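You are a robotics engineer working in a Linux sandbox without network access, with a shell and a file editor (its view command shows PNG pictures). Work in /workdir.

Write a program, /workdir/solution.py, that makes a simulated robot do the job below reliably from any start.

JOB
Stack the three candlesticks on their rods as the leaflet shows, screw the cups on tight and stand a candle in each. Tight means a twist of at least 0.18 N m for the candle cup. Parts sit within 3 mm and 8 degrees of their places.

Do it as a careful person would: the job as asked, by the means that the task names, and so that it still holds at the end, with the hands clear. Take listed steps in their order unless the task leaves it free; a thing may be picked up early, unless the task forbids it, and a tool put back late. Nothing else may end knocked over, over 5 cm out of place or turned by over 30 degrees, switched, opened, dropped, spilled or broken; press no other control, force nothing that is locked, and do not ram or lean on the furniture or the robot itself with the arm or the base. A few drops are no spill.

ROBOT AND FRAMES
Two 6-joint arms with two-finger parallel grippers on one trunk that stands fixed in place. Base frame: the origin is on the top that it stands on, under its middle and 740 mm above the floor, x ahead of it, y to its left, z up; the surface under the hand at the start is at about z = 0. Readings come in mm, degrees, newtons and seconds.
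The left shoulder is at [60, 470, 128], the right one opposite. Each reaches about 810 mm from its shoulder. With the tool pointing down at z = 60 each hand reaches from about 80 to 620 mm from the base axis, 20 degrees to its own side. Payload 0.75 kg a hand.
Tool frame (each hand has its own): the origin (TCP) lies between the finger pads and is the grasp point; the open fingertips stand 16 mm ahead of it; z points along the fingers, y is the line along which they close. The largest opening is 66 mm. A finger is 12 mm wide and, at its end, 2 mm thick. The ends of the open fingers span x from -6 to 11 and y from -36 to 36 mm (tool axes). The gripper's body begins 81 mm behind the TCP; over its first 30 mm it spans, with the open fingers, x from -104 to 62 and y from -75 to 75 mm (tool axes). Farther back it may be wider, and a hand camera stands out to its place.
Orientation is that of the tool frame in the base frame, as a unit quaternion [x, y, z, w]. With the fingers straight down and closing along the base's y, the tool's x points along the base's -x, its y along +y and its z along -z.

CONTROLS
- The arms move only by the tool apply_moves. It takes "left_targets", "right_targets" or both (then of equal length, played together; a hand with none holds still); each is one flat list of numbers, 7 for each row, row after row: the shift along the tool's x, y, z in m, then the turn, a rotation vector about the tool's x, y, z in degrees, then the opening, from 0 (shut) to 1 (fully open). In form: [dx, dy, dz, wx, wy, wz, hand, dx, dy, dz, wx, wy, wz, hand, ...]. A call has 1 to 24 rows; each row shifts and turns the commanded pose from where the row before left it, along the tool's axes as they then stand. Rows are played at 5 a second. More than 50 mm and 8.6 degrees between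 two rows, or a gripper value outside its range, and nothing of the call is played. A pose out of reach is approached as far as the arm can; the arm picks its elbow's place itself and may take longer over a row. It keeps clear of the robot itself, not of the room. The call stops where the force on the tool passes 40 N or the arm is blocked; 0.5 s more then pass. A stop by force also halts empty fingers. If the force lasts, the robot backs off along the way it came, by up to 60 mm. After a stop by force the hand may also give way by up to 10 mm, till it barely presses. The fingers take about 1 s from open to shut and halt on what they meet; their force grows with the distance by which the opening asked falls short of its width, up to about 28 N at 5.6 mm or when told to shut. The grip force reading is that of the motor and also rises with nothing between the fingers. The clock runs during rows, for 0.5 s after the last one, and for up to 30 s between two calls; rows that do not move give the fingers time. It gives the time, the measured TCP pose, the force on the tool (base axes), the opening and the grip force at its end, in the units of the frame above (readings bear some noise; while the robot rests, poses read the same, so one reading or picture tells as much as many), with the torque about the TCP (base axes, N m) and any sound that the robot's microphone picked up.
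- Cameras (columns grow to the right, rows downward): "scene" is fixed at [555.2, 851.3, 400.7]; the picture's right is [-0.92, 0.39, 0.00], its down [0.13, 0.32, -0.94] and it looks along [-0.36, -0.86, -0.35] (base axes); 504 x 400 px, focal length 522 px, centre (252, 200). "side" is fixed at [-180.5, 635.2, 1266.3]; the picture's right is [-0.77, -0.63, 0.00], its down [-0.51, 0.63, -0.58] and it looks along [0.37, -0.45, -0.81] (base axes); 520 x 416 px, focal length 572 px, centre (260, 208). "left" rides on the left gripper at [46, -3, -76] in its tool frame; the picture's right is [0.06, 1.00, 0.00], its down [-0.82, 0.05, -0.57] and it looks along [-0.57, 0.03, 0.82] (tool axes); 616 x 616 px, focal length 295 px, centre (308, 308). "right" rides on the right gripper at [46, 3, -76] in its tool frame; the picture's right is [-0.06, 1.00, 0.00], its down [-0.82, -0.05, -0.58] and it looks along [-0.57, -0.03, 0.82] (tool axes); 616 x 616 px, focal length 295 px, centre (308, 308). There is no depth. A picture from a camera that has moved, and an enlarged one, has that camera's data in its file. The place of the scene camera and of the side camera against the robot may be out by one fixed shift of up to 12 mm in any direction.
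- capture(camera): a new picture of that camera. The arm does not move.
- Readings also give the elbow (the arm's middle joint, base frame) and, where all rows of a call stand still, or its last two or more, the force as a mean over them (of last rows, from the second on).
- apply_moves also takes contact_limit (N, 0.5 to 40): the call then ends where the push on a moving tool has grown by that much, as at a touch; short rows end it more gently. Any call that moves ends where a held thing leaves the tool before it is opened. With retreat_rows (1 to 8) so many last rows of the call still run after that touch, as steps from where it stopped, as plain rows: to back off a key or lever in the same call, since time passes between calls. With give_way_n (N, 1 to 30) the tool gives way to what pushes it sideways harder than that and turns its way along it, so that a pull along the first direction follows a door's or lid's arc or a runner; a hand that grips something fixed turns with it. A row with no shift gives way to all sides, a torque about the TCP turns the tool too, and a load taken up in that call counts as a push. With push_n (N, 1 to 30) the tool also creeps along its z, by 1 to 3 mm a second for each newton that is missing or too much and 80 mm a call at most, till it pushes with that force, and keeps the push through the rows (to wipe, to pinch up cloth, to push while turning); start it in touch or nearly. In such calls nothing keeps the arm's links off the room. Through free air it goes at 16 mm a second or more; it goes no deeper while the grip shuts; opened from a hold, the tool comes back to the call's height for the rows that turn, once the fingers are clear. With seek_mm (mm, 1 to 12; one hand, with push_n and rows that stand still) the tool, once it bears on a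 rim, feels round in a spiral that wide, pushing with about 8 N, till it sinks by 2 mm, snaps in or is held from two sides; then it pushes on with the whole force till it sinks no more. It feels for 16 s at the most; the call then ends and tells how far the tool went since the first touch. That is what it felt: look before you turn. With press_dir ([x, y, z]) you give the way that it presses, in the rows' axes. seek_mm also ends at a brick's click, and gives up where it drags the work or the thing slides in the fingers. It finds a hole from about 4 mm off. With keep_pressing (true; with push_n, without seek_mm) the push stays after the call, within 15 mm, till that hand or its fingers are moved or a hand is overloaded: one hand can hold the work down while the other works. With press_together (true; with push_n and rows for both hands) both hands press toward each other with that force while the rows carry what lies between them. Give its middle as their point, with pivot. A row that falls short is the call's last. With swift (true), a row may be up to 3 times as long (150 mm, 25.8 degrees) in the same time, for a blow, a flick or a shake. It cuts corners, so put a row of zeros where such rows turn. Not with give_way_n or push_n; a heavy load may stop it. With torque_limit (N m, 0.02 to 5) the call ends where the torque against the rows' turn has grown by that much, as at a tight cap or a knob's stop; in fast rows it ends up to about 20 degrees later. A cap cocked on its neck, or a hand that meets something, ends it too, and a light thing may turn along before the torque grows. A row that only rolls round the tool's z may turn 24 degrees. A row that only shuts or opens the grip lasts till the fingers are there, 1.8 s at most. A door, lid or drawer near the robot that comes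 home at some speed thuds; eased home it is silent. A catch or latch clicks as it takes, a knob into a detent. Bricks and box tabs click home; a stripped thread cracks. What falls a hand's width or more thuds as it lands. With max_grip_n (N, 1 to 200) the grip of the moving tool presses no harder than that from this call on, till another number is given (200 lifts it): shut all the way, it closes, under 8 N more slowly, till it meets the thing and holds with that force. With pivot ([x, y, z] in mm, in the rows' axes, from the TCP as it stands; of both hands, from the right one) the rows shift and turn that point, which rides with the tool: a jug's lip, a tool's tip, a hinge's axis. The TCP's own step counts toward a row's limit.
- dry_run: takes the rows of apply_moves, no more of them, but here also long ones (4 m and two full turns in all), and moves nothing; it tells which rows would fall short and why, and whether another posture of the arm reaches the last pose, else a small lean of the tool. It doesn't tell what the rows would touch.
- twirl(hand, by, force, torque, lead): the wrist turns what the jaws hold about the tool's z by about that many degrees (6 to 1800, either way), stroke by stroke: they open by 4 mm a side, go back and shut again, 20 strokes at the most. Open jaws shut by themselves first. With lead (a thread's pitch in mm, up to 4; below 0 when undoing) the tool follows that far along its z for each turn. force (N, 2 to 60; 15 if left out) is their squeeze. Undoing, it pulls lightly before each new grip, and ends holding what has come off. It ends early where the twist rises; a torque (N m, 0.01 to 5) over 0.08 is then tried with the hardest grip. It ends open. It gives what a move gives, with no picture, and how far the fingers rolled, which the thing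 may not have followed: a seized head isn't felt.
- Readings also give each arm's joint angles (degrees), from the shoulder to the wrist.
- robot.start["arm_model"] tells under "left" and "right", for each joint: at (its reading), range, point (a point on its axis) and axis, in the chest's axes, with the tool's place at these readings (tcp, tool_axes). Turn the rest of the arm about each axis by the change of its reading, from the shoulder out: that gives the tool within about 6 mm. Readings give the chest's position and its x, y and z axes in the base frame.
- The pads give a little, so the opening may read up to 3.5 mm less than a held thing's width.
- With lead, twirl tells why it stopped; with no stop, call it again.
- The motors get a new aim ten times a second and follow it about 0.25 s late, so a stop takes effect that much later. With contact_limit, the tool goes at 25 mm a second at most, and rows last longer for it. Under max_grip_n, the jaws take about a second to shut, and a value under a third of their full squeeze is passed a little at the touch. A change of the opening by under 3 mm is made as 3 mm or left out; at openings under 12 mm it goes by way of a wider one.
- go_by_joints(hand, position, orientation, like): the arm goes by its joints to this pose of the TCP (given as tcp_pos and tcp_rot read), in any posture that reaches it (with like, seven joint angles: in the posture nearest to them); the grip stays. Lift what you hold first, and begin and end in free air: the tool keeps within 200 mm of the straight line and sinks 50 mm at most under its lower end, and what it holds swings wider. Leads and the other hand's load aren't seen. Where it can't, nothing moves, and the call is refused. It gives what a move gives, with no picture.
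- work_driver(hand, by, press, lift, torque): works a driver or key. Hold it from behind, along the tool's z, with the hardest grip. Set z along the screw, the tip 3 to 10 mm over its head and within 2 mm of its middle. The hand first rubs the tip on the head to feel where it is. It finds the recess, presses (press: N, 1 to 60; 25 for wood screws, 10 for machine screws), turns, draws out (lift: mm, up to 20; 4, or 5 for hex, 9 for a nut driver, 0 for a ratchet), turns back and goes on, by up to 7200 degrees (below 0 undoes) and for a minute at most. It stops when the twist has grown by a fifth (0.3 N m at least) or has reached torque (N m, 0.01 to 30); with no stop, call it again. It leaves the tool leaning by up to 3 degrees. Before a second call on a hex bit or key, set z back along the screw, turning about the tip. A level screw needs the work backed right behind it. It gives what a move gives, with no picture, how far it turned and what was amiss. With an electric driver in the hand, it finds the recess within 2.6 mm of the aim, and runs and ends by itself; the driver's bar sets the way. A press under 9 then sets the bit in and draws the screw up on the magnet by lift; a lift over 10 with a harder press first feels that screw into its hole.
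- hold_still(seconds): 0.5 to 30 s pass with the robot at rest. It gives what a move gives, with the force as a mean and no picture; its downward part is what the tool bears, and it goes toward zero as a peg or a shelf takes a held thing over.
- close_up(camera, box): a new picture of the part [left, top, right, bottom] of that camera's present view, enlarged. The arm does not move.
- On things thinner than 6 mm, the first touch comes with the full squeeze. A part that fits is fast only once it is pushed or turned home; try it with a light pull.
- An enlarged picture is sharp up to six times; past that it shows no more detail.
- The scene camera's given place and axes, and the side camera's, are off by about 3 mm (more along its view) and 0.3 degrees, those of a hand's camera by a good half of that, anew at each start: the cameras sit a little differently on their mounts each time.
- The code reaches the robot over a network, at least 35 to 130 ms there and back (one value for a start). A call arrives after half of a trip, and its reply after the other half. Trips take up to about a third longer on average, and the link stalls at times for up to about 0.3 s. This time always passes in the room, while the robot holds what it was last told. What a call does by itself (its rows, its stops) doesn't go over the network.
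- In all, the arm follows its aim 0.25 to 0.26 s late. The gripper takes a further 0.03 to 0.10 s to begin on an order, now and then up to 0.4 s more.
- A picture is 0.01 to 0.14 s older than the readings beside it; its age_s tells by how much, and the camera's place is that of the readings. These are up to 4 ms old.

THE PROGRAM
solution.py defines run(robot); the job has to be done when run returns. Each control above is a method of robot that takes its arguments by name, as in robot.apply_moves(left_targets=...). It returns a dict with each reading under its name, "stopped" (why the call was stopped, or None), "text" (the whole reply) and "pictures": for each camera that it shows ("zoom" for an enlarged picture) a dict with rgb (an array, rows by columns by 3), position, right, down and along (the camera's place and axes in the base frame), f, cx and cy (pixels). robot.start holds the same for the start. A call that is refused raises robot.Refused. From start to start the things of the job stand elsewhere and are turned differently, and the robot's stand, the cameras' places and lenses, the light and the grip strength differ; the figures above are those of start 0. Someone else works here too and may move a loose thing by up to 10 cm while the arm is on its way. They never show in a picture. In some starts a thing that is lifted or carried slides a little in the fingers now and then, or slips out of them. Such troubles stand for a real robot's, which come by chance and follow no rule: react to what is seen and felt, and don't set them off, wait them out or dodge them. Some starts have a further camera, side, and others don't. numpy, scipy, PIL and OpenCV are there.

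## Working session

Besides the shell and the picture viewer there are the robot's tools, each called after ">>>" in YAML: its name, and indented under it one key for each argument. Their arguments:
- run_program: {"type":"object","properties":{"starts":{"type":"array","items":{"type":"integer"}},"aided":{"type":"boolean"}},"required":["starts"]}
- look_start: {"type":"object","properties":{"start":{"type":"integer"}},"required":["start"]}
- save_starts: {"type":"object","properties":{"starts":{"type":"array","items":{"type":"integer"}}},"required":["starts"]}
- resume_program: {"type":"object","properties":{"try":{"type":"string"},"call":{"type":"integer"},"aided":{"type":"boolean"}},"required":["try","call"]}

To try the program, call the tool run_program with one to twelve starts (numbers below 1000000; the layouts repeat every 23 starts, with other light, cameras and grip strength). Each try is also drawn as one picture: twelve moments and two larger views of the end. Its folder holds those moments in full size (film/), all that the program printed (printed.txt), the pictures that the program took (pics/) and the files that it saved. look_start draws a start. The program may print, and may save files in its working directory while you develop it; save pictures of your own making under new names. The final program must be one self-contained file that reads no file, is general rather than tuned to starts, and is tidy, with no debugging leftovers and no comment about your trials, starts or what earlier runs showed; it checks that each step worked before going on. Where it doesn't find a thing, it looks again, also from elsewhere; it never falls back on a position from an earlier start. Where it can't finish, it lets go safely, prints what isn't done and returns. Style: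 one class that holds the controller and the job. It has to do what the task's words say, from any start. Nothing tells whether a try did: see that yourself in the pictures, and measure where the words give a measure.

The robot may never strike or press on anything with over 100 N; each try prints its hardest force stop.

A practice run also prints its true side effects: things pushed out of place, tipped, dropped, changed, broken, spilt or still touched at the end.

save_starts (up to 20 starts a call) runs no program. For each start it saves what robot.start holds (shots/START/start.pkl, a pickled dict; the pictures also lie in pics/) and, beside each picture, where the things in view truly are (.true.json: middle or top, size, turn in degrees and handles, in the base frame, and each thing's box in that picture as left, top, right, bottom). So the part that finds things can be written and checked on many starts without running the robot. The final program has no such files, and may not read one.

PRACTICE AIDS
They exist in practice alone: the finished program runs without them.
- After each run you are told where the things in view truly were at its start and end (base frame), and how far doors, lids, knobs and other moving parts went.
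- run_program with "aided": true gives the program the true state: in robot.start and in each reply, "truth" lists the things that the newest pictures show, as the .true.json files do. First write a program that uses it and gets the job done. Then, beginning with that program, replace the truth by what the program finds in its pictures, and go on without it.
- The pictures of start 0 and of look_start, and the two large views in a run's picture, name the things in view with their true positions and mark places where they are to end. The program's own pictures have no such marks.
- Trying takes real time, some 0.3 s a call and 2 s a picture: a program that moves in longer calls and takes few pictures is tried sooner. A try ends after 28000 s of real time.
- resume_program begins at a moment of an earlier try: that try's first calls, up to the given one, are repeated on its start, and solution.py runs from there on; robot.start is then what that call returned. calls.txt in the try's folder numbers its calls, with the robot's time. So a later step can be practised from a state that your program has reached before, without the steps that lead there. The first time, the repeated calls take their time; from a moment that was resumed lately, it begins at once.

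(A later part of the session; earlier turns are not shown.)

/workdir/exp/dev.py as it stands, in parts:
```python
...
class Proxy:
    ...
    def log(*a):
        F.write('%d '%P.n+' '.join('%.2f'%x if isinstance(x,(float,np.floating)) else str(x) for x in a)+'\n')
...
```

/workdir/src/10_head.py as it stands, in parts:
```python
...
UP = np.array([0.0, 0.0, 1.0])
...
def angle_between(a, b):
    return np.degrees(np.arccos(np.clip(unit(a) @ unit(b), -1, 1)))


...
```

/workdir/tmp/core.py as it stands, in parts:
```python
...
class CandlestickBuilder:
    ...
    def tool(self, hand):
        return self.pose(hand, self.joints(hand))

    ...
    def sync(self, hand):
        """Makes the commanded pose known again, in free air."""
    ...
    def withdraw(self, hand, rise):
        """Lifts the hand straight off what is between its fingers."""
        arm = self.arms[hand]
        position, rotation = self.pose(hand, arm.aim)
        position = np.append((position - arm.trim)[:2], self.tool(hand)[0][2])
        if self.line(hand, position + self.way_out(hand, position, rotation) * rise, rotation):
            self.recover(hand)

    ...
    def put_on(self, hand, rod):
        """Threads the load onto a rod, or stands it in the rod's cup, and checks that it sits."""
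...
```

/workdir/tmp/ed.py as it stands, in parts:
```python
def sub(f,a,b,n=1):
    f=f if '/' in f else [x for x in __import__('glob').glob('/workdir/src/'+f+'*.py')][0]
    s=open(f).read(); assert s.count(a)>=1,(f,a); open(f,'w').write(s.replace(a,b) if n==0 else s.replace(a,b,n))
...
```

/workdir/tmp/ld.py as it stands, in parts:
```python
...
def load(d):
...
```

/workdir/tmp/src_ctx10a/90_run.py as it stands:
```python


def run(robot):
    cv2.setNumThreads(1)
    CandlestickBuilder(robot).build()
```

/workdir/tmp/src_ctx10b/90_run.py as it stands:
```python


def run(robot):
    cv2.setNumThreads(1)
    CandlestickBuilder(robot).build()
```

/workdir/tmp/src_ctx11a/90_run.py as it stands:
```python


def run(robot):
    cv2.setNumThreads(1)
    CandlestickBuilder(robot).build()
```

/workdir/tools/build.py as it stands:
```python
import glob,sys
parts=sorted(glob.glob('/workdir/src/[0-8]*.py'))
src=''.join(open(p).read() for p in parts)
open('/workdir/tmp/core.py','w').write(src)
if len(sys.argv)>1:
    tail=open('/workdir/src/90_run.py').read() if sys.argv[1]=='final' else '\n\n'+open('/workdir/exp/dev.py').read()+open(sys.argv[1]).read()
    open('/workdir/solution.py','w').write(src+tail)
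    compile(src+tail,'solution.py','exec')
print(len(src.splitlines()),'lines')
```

```bash
cd /workdir; cat src/60_handle.py
```

```text
    # ---- Picking up and setting down -----------------------------------------------------

    def holds(self, hand, kind):
        return -8 < self.finger_gap(hand) - 2 * RADIUS[kind] < 4

    def close_in(self, hand, position, rotation, heights, tolerance=0.0, leeway=0):
        """Comes down toward a pose in free air, each step correcting what the last left over.

        From the third step on it ends as soon as the tool is in line within the tolerance.
        If the robot keeps the hand off its base, the aim is shifted by up to the leeway.
        """
        arm, out = self.arms[hand], self.way_out(hand, position, rotation)
        for number, height in enumerate(heights):
            stopped = self.line(hand, position + out * height, rotation)
            miss = self.tool(hand)[0] - position - out * height
            astray = np.linalg.norm(miss) > (9 if number == len(heights) - 1 else 18)
            if stopped or astray or self.state[hand + "_force"][2] > TOUCH:
                self.recover(hand)
                shift = unit(self.off_base(hand, position)) * 3
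                if stopped == "out of reach" and leeway > 0 and shift.any():
                    return self.close_in(hand, position + shift, rotation, heights, 0, leeway - 3)
                raise RuntimeError(f"the {hand} hand met something")
            if number >= 2 and np.hypot(miss[0], miss[1]) < tolerance:
                break
            if np.linalg.norm(miss) > 0.4:
                arm.trim = arm.trim - np.clip(0.75 * miss, -3, 3)

    def withdraw(self, hand, rise):
        """Lifts the hand straight off what is between its fingers."""
        arm = self.arms[hand]
        position, rotation = self.pose(hand, arm.aim)
        position = np.append((position - arm.trim)[:2], self.tool(hand)[0][2])
        if self.line(hand, position + self.way_out(hand, position, rotation) * rise, rotation):
            self.recover(hand)

    def look_again(self, hand, part):
        """Measures a loose part anew; it is forgotten if it is gone."""
        fit = self.sight_part(hand, part)
        if not fit:
            self.forget(part)
            self.lose(part.kind, part.centre, "was not seen where it had been")
        if part.kind in BEADS and fit.score < 0.45 and np.linalg.norm(fit.centre - part.centre) < 5:
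            fit.axis = part.axis
        if part.kind in REVERSIBLE and fit.axis[2] < 0.3 and fit.axis @ part.axis < 0:
            fit.axis = -fit.axis
        self.note(part, fit)

    def reach_for(self, hand, part, load, offset=0.0):
        """Brings the open fingers round a loose part, or that far off it; gives the tool's pose."""
        for _ in range(3):
            centre, axis = part.centre, part.axis
            ways = self.ways(hand, load, centre + offset, axis, HOVER, self.obstacles(part), 0.5)
            way = self.choose(ways, f"come at a {part.kind}")
            self.arms[hand].gap = self.opening(part.kind)
            self.travel(hand, way.above)
            self.look_again(hand, part)
            if np.linalg.norm(part.centre - centre) < 7 and angle_between(part.axis, axis) < 8:
                pose = self.carrying(load, part.centre + offset, part.axis, way.rotation)
                self.close_in(hand, *pose, (24, 8, 0), leeway=6)
                return pose
        raise RuntimeError(f"a {part.kind} looked different from each side")

    def slide_out(self, part, cost):
        """Draws a part that is wedged in beside the mat into the open, by its top or its foot.

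        Tells whether it did: it does not if that is no easier than a proper hold of that cost.
        """
        prisms = self.obstacles(part)
        if self.floor(part.centre) or self.resting_height(part.kind, part.axis) < MAT_TOP + 1:
            return False
        offsets = [UP * 3 - part.axis * (38 + 6 * i) if part.kind == "candle" else UP * (4 + 3 * i)
                   for i in range(3)]
        holds = [(price + 2 * i, i, *key) for i, offset in enumerate(offsets) for key, price in
                 self.costs(part.kind, part.centre + offset, part.axis, HOVER, prisms).items()]
        if not holds or min(holds)[0] > cost - 12:
            return False
        _, i, hand, tilt = min(holds)
        position, rotation = self.reach_for(hand, part, self.hold(part.kind, tilt), offsets[i])
        paths = ring(24)[:, None] * np.linspace(10, 50, 5)[:, None]
        room = distances(part.centre * [1, 1, 0] + paths, np.vstack([prisms, self.mat])).min(-1)
        shift = paths[room.sum(1).argmax(), -1]
        self.set_gap(hand, 2 * RADIUS[part.kind] - 4)
        self.line(hand, position + shift, rotation, 0.1)
        self.set_gap(hand, self.opening(part.kind))
        self.withdraw(hand, HOVER)
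        part.centre = part.centre + shift
        self.look_again(hand, part)
        return True

    def pick(self, hand, part, tilt):
        """Takes a loose part up."""
        load, kind = self.hold(part.kind, tilt), part.kind
        self.reach_for(hand, part, load)
        self.set_gap(hand, 0)
        if not self.holds(hand, kind):
            self.set_gap(hand, self.opening(kind))
            self.withdraw(hand, HOVER)
            self.look_again(hand, part)
            raise RuntimeError(f"the fingers missed a {kind}")
        position, rotation = self.tool(hand)
        load.centre = (part.centre - position) @ rotation * [1, 0, 1]
        self.arms[hand].load = load
        self.forget(part)
        self.withdraw(hand, HOVER)
        self.measure_load(hand)

    def measure_load(self, hand, jolted=False):
        """Looks at how the load sits in the fingers; a jolted one may have moved far in them."""
        load = self.arms[hand].load
        position, rotation = self.tool(hand)
        centre, axis = position + rotation @ load.centre, rotation @ load.axis
        axes = rotation @ turn(1, np.radians(np.arange(-48, 49, 6))) @ load.axis
        if jolted:
            fit = self.inspect(hand, load.kind, centre, axes, 12, scales=(0.88, 0.94, 1))
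        else:
            fit = self.inspect(hand, load.kind, centre, axes[4:-4], 7, scales=(0.96, 1, 1.04))
        if fit:
            load.centre = (fit.centre - fit.view.tcp) @ fit.view.tool
            load.axis = fit.axis @ fit.view.tool * np.sign(fit.axis @ axis)
        self.check_load(hand)

    def let_go(self, hand):
        arm = self.arms[hand]
        self.set_gap(hand, self.opening(arm.load.kind))
        arm.load = None

    def set_down(self, hand, centre, axis):
        """Puts the load down on a free spot; one that is let go at a slant settles upright."""
        load = self.arms[hand].load
        way = self.choose(self.ways(hand, load, centre, axis, HOVER / 2, self.obstacles(), 0.5),
                          f"set a {load.kind} down")
        self.travel(hand, way.above)
        self.measure_load(hand)
        position, rotation = self.carrying(load, centre, axis, way.rotation)
        self.close_in(hand, position, rotation, (12, 5))
        self.line(hand, position - UP * 1.5, rotation, 0.15)
        self.let_go(hand)
        if axis[2] > 0.5:
            centre, axis = np.append(centre[:2], self.floor(centre) + HALF[load.kind]), UP
        part = self.adopt(Record(kind=load.kind, centre=centre, axis=axis))
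        self.withdraw(hand, HOVER)
        self.look_again(hand, part)

    def put_aside(self, hand):
        """Frees a hand by setting its load down on a free spot, upright if it can."""
        load, prisms = self.arms[hand].load, self.obstacles()
        spots, options = self.free_spots(Record(kind=load.kind, axis=ring(1)[0]), prisms), []
        for axis, spot in product([UP, *unit(ring(8) + UP * 1.2 * (load.kind in SQUAT))], spots):
            centre = spot + UP * self.resting_height(load.kind, axis)
            options += [(way.cost + 15 * (1 - axis[2]), centre, axis)
                        for way in self.ways(hand, load, centre, axis, HOVER / 2, prisms)[:1]]
        if options:
            return self.set_down(hand, *min(options, key=itemgetter(0))[1:])
        self.let_go(hand)
        self.lose(load.kind, self.tool(hand)[0], "could not be set down")

    # ---- Bringing the rods within reach --------------------------------------------------

    def shortfall(self, tips):
        """By how much in all the hands, pointing straight down, fall short of the rods' tips."""
        lacks = []
        for hand, side in SIDE.items():
            offsets = tips + UP * (TOOL + 55) - SHOULDER[hand]
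            waist = self.solve(hand, tips + UP * 20, facing_down(0))[0][:, 0] * -side
            beyond = (waist - np.radians(max(np.abs(WAIST[hand])) - 1.5)) * np.hypot(*offsets.T[:2])
            lacks.append(np.maximum(np.linalg.norm(offsets, axis=1) - 597, beyond))
        return np.maximum(np.min(lacks, 0), 0).sum()

    def plan_drag(self, origin):
        """The rod to draw the plank by, the shift, and where the rods' tips will then be."""
        tips, options = np.array([rod.tip for rod in self.rods]), []
        for number, way, length in product(range(3), ring(24), range(5, 66, 5)):
            moved = tips + way * length
            if number != 1:
                trail = tips[number] + (tips[1] - tips[number]) * 2.4
                along = unit((trail - moved[number]) * [1, 1, 0])
                spacing = abs(np.arange(3) - number)[:, None] * ROD_SPACING
                moved[:, :2] = (moved[number] + along * spacing)[:, :2]
            if (np.linalg.norm(moved[1] - origin[1]) > 42
                    or angle_between(moved[2] - moved[0], origin[2] - origin[0]) > 18):
                continue
            plank = self.plank_under(moved)
            crowding = sum(max(6 + RADIUS[p.kind] - distances(p.centre * [1, 1, 0], plank)[0], 0)
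                           for p in self.parts)
            cost = 2 * self.shortfall(moved) + 0.2 * np.linalg.norm(moved - tips) + 0.7 * crowding
            options.append((cost, self.rods[number], way * length, moved))
        return min(options, key=itemgetter(0), default=(0, None, None, tips))[1:]

    def draw_plank(self):
        """Slides the plank a little, by a bare rod, if a cup could not be screwed on there."""
        origin = np.array([rod.tip for rod in self.rods])
        for _ in range(3):
            lack = self.shortfall(np.array([rod.tip for rod in self.rods]))
            if lack < 3:
                return
            rod, shift, tips = self.plan_drag(origin)
            if self.shortfall(tips) > lack - 2:
                return
            options = [(way, grip) for hand, tilt in product(SIDE, (0, 10, 20, 30))
                       for grip in [self.hold("rod", tilt)]
                       for way in self.ways(hand, grip, rod.tip, UP, 85, self.obstacles(rod))]
            if not options:
                return
            way, grip = min(options, key=lambda option: option[0].cost
                            - 2 * abs(option[0].rotation[:, 1] @ unit(shift)))
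            hand = way.hand
            self.arms[hand].gap = self.opening("rod")
            self.travel(hand, way.above)
            self.find_top(hand, rod)
            position, rotation = self.carrying(grip, rod.tip, UP, way.rotation)
            self.close_in(hand, position, rotation, (40, 15, 0))
            self.set_gap(hand, 0)
            self.rods_known = False
            for share in (0.5, 1, 1):
                self.line(hand, position + shift * share + UP * 2, rotation, 0.1)
                miss = (self.tool(hand)[0] - position - shift * share) * [1, 1, 0]
                self.arms[hand].trim = self.arms[hand].trim - np.clip(0.7 * miss, -6, 6)
            self.relax(hand, 1)
            self.set_gap(hand, self.opening("rod"))
            self.withdraw(hand, 85)
            for each, tip in zip(self.rods, tips):
                self.move_rod(each, tip)
            self.find_rods()

    # ---- Putting parts on the rods -------------------------------------------------------

    def shows(self, hand, points):
        """Which points, given in tool axes, the camera sees past the load and the fingers."""
        arm, load = self.arms[hand], self.arms[hand].load
        sight = arm.eye + (points[:, None] - arm.eye) * np.linspace(0.1, 1, 40)[:, None]
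        along = (sight - load.centre) @ load.axis
        aside = np.linalg.norm(cross(sight - load.centre, load.axis), axis=-1)
        margin = RADIUS["cup"] - 2 if load.kind == "candle" else 6
        behind = (abs(along) < HALF[load.kind] + 1) & (aside < RADIUS[load.kind] + margin)
        balls = self.finger_balls(2 * RADIUS[load.kind])
        apart = np.linalg.norm(sight[:, :, None] - balls[:, :3], axis=-1) - balls[:, 3]
        seen = (points - arm.eye) @ arm.gaze.T
        in_view = abs(seen[:, :2]).max(1) < 0.85 * seen[:, 2]
        return in_view & ~behind.any(1) & (apart.min((1, 2)) > 7)

    def peek(self, hand, rod, like):
        """A posture near the way onto a rod from which the camera sees the rod's top."""
        load = self.arms[hand].load
        entry = self.seat(load.kind, rod)[1]
        position, rotation = self.carrying(load, entry, UP, like)
        offsets = np.array(list(product(range(-60, 41, 10), range(-50, 51, 10), range(12, 61, 8))))
        offsets = offsets @ frame(UP, -rotation[:, 0] + rotation[:, 2]).T
        q, usable = self.solve(hand, position + offsets, rotation)
        points = (entry - UP * HALF[load.kind] - position - offsets) @ rotation
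        sight = unit((points - self.arms[hand].eye) @ rotation.T)
        cost = np.linalg.norm(offsets, axis=1) + 50 * np.hypot(*sight.T[:2]) / -sight[:, 2]
        options = np.nonzero(usable & self.shows(hand, points))[0]
        if not len(options):
            return self.solve(hand, position + UP * 14, rotation)[0]
        options = options[np.argsort(cost[options])][:60]
        free = self.clearance(hand, q[options], 2 * RADIUS[load.kind], self.obstacles(), load)[0]
        return q[options[np.argmin(cost[options] + 10 * np.maximum(11 - free, 0))]]

    def load_centre(self, hand):
        position, rotation = self.tool(hand)
        return position + rotation @ self.arms[hand].load.centre

    def lower(self, hand, start, depth, rotation):
        """Lowers the load from a centre, with a light push if it sticks; gives how far it sank."""
        origin, asked, sunk = start - rotation @ self.arms[hand].load.centre, 0.0, 0.0
        while sunk < depth - 1.5:
            further = min(asked + (7 if sunk < 5 else 22), sunk + 22, depth + min(asked - sunk, 9))
            if further < asked + 1:
                break
            asked = further
            if self.line(hand, origin - UP * asked, rotation, 0.17):
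                self.recover(hand)
                return 0.0
            sunk = start[2] - self.load_centre(hand)[2]
        if asked > sunk + 4:
            self.relax(hand)
        return start[2] - self.load_centre(hand)[2]

    def line_up(self, hand, rod):
        """Brings the load just over a rod or its cup; gives its entry point and the tool axes."""
        load = self.arms[hand].load
        for _ in range(3):
            ways = self.fitting_ways(hand, load, rod, 0.7)
            way = self.choose(ways, f"bring a {load.kind} to its rod")
            self.travel(hand, self.peek(hand, rod, way.rotation))
            self.measure_load(hand)
            expected, top = rod.tip, self.find_top(hand, rod)
            if top is None:
                self.rods_known = False
                raise RuntimeError("a rod was not seen where it had been")
            if np.linalg.norm(rod.tip - expected) < 5:
                break
        entry = top + UP * HALF[load.kind]
        position, rotation = self.carrying(load, entry, UP, way.rotation)
        tolerance = 0.4 if load.kind in ("cup", "candle") else 0.7
        self.close_in(hand, position, rotation, (12, 8, 5, 4, 3, 2.5, 2), tolerance)
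        return entry, rotation

    def went_on(self, hand, entry):
        """Whether the load sank with the hand, rather than sliding or tipping in the fingers."""
        self.measure_load(hand, jolted=True)
        tilt = angle_between(self.tool(hand)[1] @ self.arms[hand].load.axis, UP)
        return tilt < 15 and self.load_centre(hand)[2] < entry[2] - 8

    def put_on(self, hand, rod):
        """Threads the load onto a rod, or stands it in the rod's cup, and checks that it sits."""
        load = self.arms[hand].load
        rest = self.seat(load.kind, rod)[0][2]
        for _ in range(4):
            entry, rotation = self.line_up(hand, rod)
            depth = entry[2] - max(rest + 0.5, self.lowest_release(load, rod))
            sunk = self.lower(hand, entry, depth, rotation)
            if sunk > 9 and (load.kind not in FLAT or self.went_on(hand, entry)):
                break
            self.withdraw(hand, 15 + max(sunk, 0))
        else:
            raise RuntimeError(f"a {load.kind} would not go on")
        self.let_go(hand)
        self.withdraw(hand, max(sunk + 22, HOVER))
        self.check_seat(hand, load.kind, rod)

    def sits(self, kind, rod, hand=None):
        """Looks whether a part sits in its place, from elsewhere if need be, and counts it."""
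        height = self.seat(kind, rod)[0][2]
        rod.stack.append(Record(kind=kind, height=height, loose=False))
        try:
            for way in [None] * bool(hand) + self.top_views(rod, 40):
                if way:
                    hand = way.hand
                    self.travel(hand, way.q)
                    self.find_top(hand, rod)  # The plank may have shifted.
                rest = self.on_axis(rod, height)
                fit = self.inspect(hand, kind, rest, cone(UP, 6, 6), 6, colour=0.05)
                scale = [1, 1, 0.5 if kind == "cup" else 0.8]
                if fit and np.linalg.norm((fit.centre - rest) * scale) < 4.5:
                    return True
        except RuntimeError as setback:
            print(f"Setback: {setback}.")
        rod.stack.pop()
        return False

    def take_off(self, kind, rod):
        """Looks for a part that has caught on top of a rod, and sets it down on the table."""
        entry = self.seat(kind, rod)[1]
        for way in self.top_views(rod, 50):
            self.travel(way.hand, way.q)
            fit = self.inspect(way.hand, kind, entry - UP * 4, cone(UP, 55, 11), 14, 0.3, 0.1)
            if not fit or np.linalg.norm(fit.centre - entry) > 20:
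                continue
            if angle_between(fit.axis, UP) < 12 and fit.centre[2] < entry[2] - 3:
                return
            part = self.adopt(fit)
            holds = self.costs(kind, part.centre, part.axis, HOVER, self.obstacles(part), TILTS[:5])
            hand, tilt = min(holds, key=holds.get, default=(way.hand, 0))
            try:
                self.pick(hand, part, tilt)
            except RuntimeError as setback:
                self.forget(part)
                self.lose(kind, entry, f"could not be taken off a rod ({setback})")
            self.put_aside(hand)
            return

    def check_seat(self, hand, kind, rod):
        if not self.sits(kind, rod, hand):
            self.rods_known = False
            self.lose(kind, rod.tip, "did not come to sit in its place")

    # ---- Screwing the cups on ------------------------------------------------------------

    def start_thread(self, hand, rod):
        """Presses the cup lightly onto its rod and turns it, until it is seen to have gone on."""
        load = self.arms[hand].load
        for _ in range(5):
            entry, rotation = self.line_up(hand, rod)
            pressed = entry - UP * (THREAD_LEAD_IN + 1)
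            self.line(hand, pressed - rotation @ load.centre, rotation, 0.17)
            self.relax(hand, PRESS)
            angle = self.joints(hand)[5]
            self.twist(hand, HIGH[hand][5], 0.3, torque_limit=SNUG)
            self.measure_load(hand)
            centre = self.load_centre(hand)
            self.relax(hand)
            if centre[2] < entry[2] - THREAD_LEAD_IN / 2:
                self.let_go(hand)
                return centre
            self.twist(hand, max(angle - 1, LOW[hand][5]), 0.5)  # Frees it, had it just caught.
            self.withdraw(hand, 20)
            self.sync(hand)
        raise RuntimeError("a cup would not go on")

    def regrip(self, hand, rod, angle, pad):
        """Turns the open hand back and takes the cup anew; gives where the cup is."""
        self.twist(hand, angle, 0.95)
        fit = self.sight_last(hand, rod)
        if not fit:
            self.withdraw(hand, HOVER)
            fit = self.sight_last(hand, rod)
        if not fit:
            rod.stack.pop()
            self.rods_known = False
            self.lose("cup", rod.tip, "came off its rod")
        self.move_rod(rod, fit.centre)
        rod.stack[-1].height = fit.centre[2]
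        grip = self.hold("cup", 0)
        grip.centre[0] = pad
        position, rotation = self.carrying(grip, fit.centre, UP, self.tool(hand)[1])
        self.close_in(hand, position, rotation, (1, 0.5, 0, 0, 0), 0.6)
        self.set_gap(hand, 0)
        return fit.centre

    def stroke(self, hand, by, speed, torque, drift):
        """Turns the cup on and lets go of it; tells whether the twist grew to that torque.

        Meanwhile the hand presses down and against the plank's drift, to keep the plank in place.
        """
        self.relax(hand, PRESS, -np.clip(drift, -6, 6) * [1, 1, 0])
        goal = min(self.arms[hand].aim[5] + np.radians(by), HIGH[hand][5])
        stopped = self.twist(hand, goal, speed, torque_limit=torque)
        if stopped and torque > SNUG:
            self.twist(hand, self.arms[hand].aim[5] + np.radians(6), speed, torque_limit=1.0)
        self.relax(hand)
        self.set_gap(hand, self.opening("cup"))
        if stopped:
            self.recover(hand)
        return "torque" in (stopped or "")

    def tighten(self, hand, rod):
        """Runs a cup that is on its rod down to the plate, slowly at the end, and tightens it."""
        start, torques = self.on_axis(rod, rod.stack[-1].start), list(TIGHT)
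        for _ in range(14):
            drift = self.regrip(hand, rod, LOW[hand][5] + 0.05, 0) - start
            if not self.stroke(hand, 360, 0.4 if drift[2] > -1.8 else 0.22, SNUG, drift):
                continue
            drift = self.regrip(hand, rod, -0.5, PAD_X) - start
            if drift[2] > -2.5:
                self.set_gap(hand, self.opening("cup"))
                continue
            if self.stroke(hand, 45, 0.12, torques[0], drift):
                break
            torques = torques[1:] or torques
        else:
            print("Not done: a cup did not come tight.")
        self.withdraw(hand, HOVER)
        rod.stack.pop()
        self.rods_known = False  # The twists may have shifted the plank.
        self.check_seat(hand, "cup", rod)

    def screw_on(self, hand, rod):
        height = self.start_thread(hand, rod)[2]
        rod.stack.append(Record(kind="cup", height=height, start=height, loose=True))
        self.tighten(hand, rod)

    def screw_on_again(self, rod):
        """Comes back to a cup that is on its rod but not yet tight."""
        grip, centre = self.hold("cup", 0), self.on_axis(rod, rod.stack[-1].height)
        ways = [way for hand in SIDE
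                for way in self.ways(hand, grip, centre, UP, 25, self.obstacles(rod), 0.7)]
        way = self.choose(sorted(ways, key=lambda way: way.cost), "come at a cup on its rod")
        self.arms[way.hand].gap = self.opening("cup")
        self.travel(way.hand, way.above)
        self.tighten(way.hand, rod)
```

```bash
cd /workdir; export OMP_NUM_THREADS=1; cp -r src tmp/src_ctx12a; cat exp/e20.py; cat runs/057*/printed.txt | tail -40; cat tmp/ed.py
```

```text
MODE=open('/workdir/tmp/mode.txt').read().strip()
def run(robot):
    B=harness(robot,'/workdir/tmp/ck_051_start313.pkl'); log=B.log
    try:
        for r,t in zip(sorted(B.rods,key=lambda r:r.tip[1]),[(310.5,-131.5),(314.5,-31.5),(318.5,68.5)]): B.move_rod(r,np.array(t))
        rod=min(B.rods,key=lambda r:r.tip[1])
        for kind,ns in STEPS[:6]:
            for i in ns:
                r=B.rods[i]
                if not(kind=='plate' and r is rod): r.stack.append(Record(kind=kind,height=B.seat(kind,r)[0][2],loose=False))
        B.parts=[p for p in B.parts if p.kind in('cup','candle')]; B.rods_known=True
        B.sync('left'); B.arms['left'].parked=True
        a=B.arms['right']; B.take_stock('right'); a.gap=0
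        a.load=Record(kind='plate',centre=np.array([2.5,.1,12.9]),axis=B.hold('plate',20).axis)
        entry=B.seat('plate',rod)[1]
        log('believed',B.load_centre('right'),'entry',entry,'gap',B.finger_gap('right'))
        ok=B.went_on('right',entry); log('WENT_ON',ok,B.load_centre('right'))
        def A():
            B.withdraw('right',30); B.sync('right'); B.put_on('right',rod)
        def Bm():
            B.let_go('right'); B.withdraw('right',HOVER); B.sync('right'); B.check_seat('right','plate',rod)
        if MODE=='B': B.fresh_lookouts=lambda:iter(())
        B.persist(Bm if MODE=='B' or ok else A,1)
        log('DONE',B.persist(partial(B.advance,'plate',(0,1,2)),4),[len(r.stack) for r in B.rods])
    except Exception: log(traceback.format_exc()); raise
def sub(f,a,b,n=1):
    f=f if '/' in f else [x for x in __import__('glob').glob('/workdir/src/'+f+'*.py')][0]
    s=open(f).read(); assert s.count(a)>=1,(f,a); open(f,'w').write(s.replace(a,b) if n==0 else s.replace(a,b,n))
def cut(f,a,b,new):
    f=f if '/' in f else [x for x in __import__('glob').glob('/workdir/src/'+f+'*.py')][0]
    s=open(f).read(); i=s.index(a); j=s.index(b,i) if b else len(s); open(f,'w').write(s[:i]+new+s[j:])
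```

```bash
cd /workdir; export OMP_NUM_THREADS=1; ls runs/057*; python3 - <<'E'
import sys; sys.path.insert(0,'tmp')
from ed import *
sub('60','''            self.withdraw(hand, 15 + max(sunk, 0))
        else:
            raise RuntimeError(f"a {load.kind} would not go on")''','''            self.withdraw(hand, 15 + max(sunk, 0))
            if sunk > 9 and angle_between(self.tool(hand)[1] @ load.axis, UP) > 25:
                raise RuntimeError(f"a {load.kind} tipped in the fingers")
        else:
            raise RuntimeError(f"a {load.kind} would not go on")''')
sub('/workdir/exp/e20.py',"B.withdraw('right',30); B.sync('right'); B.put_on('right',rod)","B.withdraw('right',30); B.sync('right'); log('TILT',angle_between(B.tool('right')[1]@a.load.axis,UP)); raise RuntimeError('tipped')")
E
echo A > tmp/mode.txt; python3 tools/build.py exp/e20.py
```

```text
calls.txt
film
film.png
log.txt
pics
printed.txt
solution.py
tiles
2079 lines
```

>>> resume_program:
  try: "051_start313"
  call: 701

```text
start 313: the program ran to its end; ended at 935 s after 35 calls; force stops 0; side effects: none; picture: runs/058_start313/film.png
truly, at the start (base frame, mm): candlestick plank middle [315.0, -15.0, 97.0], turned -90.0 degrees; bell foot middle [321.0, -212.0, 21.0], turned -81.0 degrees; large bead middle [177.0, -35.0, 25.0], turned 31.0 degrees; turned disc middle [166.0, -311.0, 14.0], turned -75.0 degrees; drip plate middle [433.0, -74.0, 14.0], turned 117.0 degrees; dinner candle middle [469.0, -270.0, 52.0], turned 141.0 degrees; bell foot middle [223.0, 61.0, 21.0], turned 177.0 degrees; turned spool middle [465.0, -419.0, 26.0], turned -119.0 degrees; large bead middle [341.0, 422.0, 25.0], turned -142.0 degrees; turned disc middle [504.0, 268.0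, 15.0], turned -31.0 degrees; small bead middle [221.0, 390.0, 20.0], turned -4.0 degrees; drip plate middle [321.0, 197.0, 14.0], turned 5.0 degrees; dinner candle middle [226.0, -520.0, 11.0], turned 0.0 degrees; bell foot middle [370.0, 331.0, 21.0], turned -93.0 degrees; large bead middle [252.0, 556.0, 16.0], turned 75.0 degrees; turned disc middle [155.0, 310.0, 11.0], turned -114.0 degrees
truly, at the end (base frame, mm): candlestick plank middle [312.0, -29.0, 97.0], turned -92.0 degrees; bell foot middle [308.0, -130.0, 53.0], turned -104.0 degrees; large bead middle [308.0, -129.0, 81.0], turned -14.0 degrees; turned disc middle [308.0, -129.0, 103.0], turned 136.0 degrees; drip plate middle [308.0, -129.0, 114.0], turned 61.0 degrees; dinner candle middle [469.0, -270.0, 52.0], turned 141.0 degrees; bell foot middle [312.0, -30.0, 53.0], turned 147.0 degrees; turned spool middle [312.0, -30.0, 82.0], turned -82.0 degrees; large bead middle [312.0, -30.0, 115.0], turned -162.0 degrees; turned disc middle [315.0, 71.0, 103.0], turned -52.0 degrees; small bead middle [311.0, -30.0, 154.0], turned 40.0 degrees; drip plate middle [312.0, -30.0, 169.0], turned -25.0 degrees; dinner candle middle [226.0, -520.0, 11.0], turned 0.0 degrees; bell foot middle [316.0, 70.0, 53.0], turned -105.0 degrees; large bead middle [316.0, 70.0, 81.0], turned 72.0 degrees; turned disc middle [312.0, -30.0, 137.0], turned 30.0 degrees
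Setback: tipped.
```

```bash
cd /workdir; cat runs/058*/log.txt | cut -c1-220 | tail -60
```

```text
1 believed [ 313.9 -123.6  126.4] entry [ 310.5 -131.5  135. ] gap 50.40
2   inspect plate OK sc 0.58 col 0.44 at [ 313.2 -125.9  132.2] d [-0.7 -2.3  5.8] tilt 43.5
2   load [ 2.5 -0.1  6.6] t 65.6 y -0.7
2 WENT_ON False [ 313.2 -125.9  132.2]
4 TILT 43.89
6 set_down right [450.  -60.   29.5] [0.  0.6 0.8]
8   inspect plate OK sc 0.61 col 0.42 at [453.1 -60.9  53.7] d [ 0.1  0.1 -0. ] tilt 40.0
8   load [ 2.5 -0.1  6.7] t 65.6 y -0.8
12   adopt plate [450. -60.  14.] [0. 0. 1.]  
14   inspect plate OK sc 0.60 col 0.76 at [450.6 -64.2  14.7] d [ 0.6 -4.2  0.7] tilt 0.2
14 MOVE plate t=909 real=17 cpu=1
14 pick right plate [450.6 -64.2  14.7] [0. 0. 1.] tilt 20
16   inspect plate OK sc 0.57 col 0.76 at [450.5 -64.   14.9] d [-0.   0.2  0.3] tilt 0.2
22   inspect plate OK sc 0.56 col 0.70 at [450.8 -64.3  62.3] d [0.  0.3 0.1] tilt 0.3
22   load [ 2.6 -0.1 12.3] t 20.0 y -0.1
22   gap 52.20
24   inspect plate OK sc 0.54 col 0.73 at [ 321.7 -102.8  147.7] d [ 0.  0. -0.] tilt 0.1
24   load [ 2.6 -0.1 12.3] t 20.0 y -0.2
25   inspect rod OK sc 0.57 col 1.00 at [ 310.6 -131.7  132.5] d [ 0.1 -0.2  2.5] tilt 0.0
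28   lined [ 311.1 -130.6  135. ] off [-0.3  0.   5.6]
31   lower 20.50 sunk 19.21 off [ -0.1   0.4 -19.2] F [-0.4  0.3 13.7]
32   inspect plate OK sc 0.52 col 0.72 at [ 310.8 -130.7  116.1] d [-0.2 -0.4  0.3] tilt 0.9
32   load [ 2.9 -0.1 11.9] t 21.4 y -0.3
35   inspect plate OK sc 0.52 col 0.80 at [ 311.1 -131.   115.7] d [-0.  -0.3  1.7] tilt 0.2
35 DONE True [4, 6, 4]
```

```bash
cd /workdir; export OMP_NUM_THREADS=1; python3 tools/build.py; python3 tmp/lint.py; python3 tools/build.py final; cp solution.py tmp/final_ctx12a.py; python3 -c "import ast;ast.parse(open('solution.py').read())"; grep -n "open(\|pickle\|traceback\|log(" solution.py; awk 'length>100' solution.py | wc -l; wc -l solution.py; head -40 solution.py; df -h /workdir | tail -1
```

```text
2079 lines
157 methods
unused method __init__
no doc __init__ 11
unread attrs []
2079 lines
522:        r, g, b = cv2.split(np.log(cv2.blur(view.rgb.astype(np.float32), (3, 3)) + 8))
546:        distance = 1.25 ** round(np.log(np.linalg.norm(sight)) / np.log(1.25))
558:        light = cv2.GaussianBlur(np.log(view.rgb.astype(np.float32) + 25), (0, 0), blur)
796:        stack = np.sort([np.log(v.rgb[..., 0] + 8.0) for v in views], 0)
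0
2084 solution.py
"""Builds the candlestick set with two arms and their hand cameras.

The arms survey the table and calibrate themselves on the parts they see. Each part is then
measured from close by, picked up, measured in the fingers, put on its rod and looked at again.
Lengths are in mm; angles are in radians inside the arm model and in degrees elsewhere.
"""
from contextlib import suppress
from functools import lru_cache, partial
from itertools import chain, dropwhile, product
from operator import itemgetter
from types import SimpleNamespace as Record

import cv2
import numpy as np
from numpy.lib.stride_tricks import sliding_window_view
from scipy.ndimage import gaussian_filter1d
from scipy.optimize import linear_sum_assignment
from scipy.spatial.distance import pdist, squareform
from scipy.spatial.transform import Rotation

UP = np.array([0.0, 0.0, 1.0])

# The arms.
SIDE = {"left": 1, "right": -1}
SHOULDER = {hand: np.array([60.0, 470.0 * side, 128.0]) for hand, side in SIDE.items()}
UPPER_ARM, FOREARM, TOOL, BEND = 305.85, 300.0, 199.7, np.radians(11.22)
WAIST = {"left": (-76, 64), "right": (-64, 76)}
LOW = {hand: np.radians([low, -95, 27, -150, 12, -166]) for hand, (low, _) in WAIST.items()}
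HIGH = {hand: np.radians([high, 66, 170, 150, 122, 166]) for hand, (_, high) in WAIST.items()}
SLACK = np.radians([0.8, 3, 10, 3, 3, 3])  # How far a move may pass the limits that plans keep to.
FULL_GAP, PAD_X, PALM = 66.0, 2.0, 81.0
GIVE = 5.7e-6  # How far the shoulder and the elbow give under a load of 1 N mm.
FINGER_CORNER = np.array([8.7, 0.0, 14.5])

# The hand as balls (x, y, z, radius) in tool axes; a finger's y counts from its pad.
FINGER = np.array([(-2.7, 1.5, 14, 1.5), (7.2, 1.5, 14, 1.5), (-4, 4, 0, 4), (8, 4, 0, 4),
                   (-10, 7, -20, 7), (12, 7, -20, 7), (-18, 11, -42, 11), (0, 11, -42, 11),
                   (18, 11, -42, 11), (-15, 12, -65, 12), (15, 12, -65, 12)])
BODY = np.array([(x, y, -95, 14) for x in (-12, 12) for y in (-62, -38, -13, 13, 38, 62)]
                + [(x, y, -101, 14) for x in (-45, -73, -102) for y in (-10, 10)]
/dev/vda        252G   20G   62G  25% /
```

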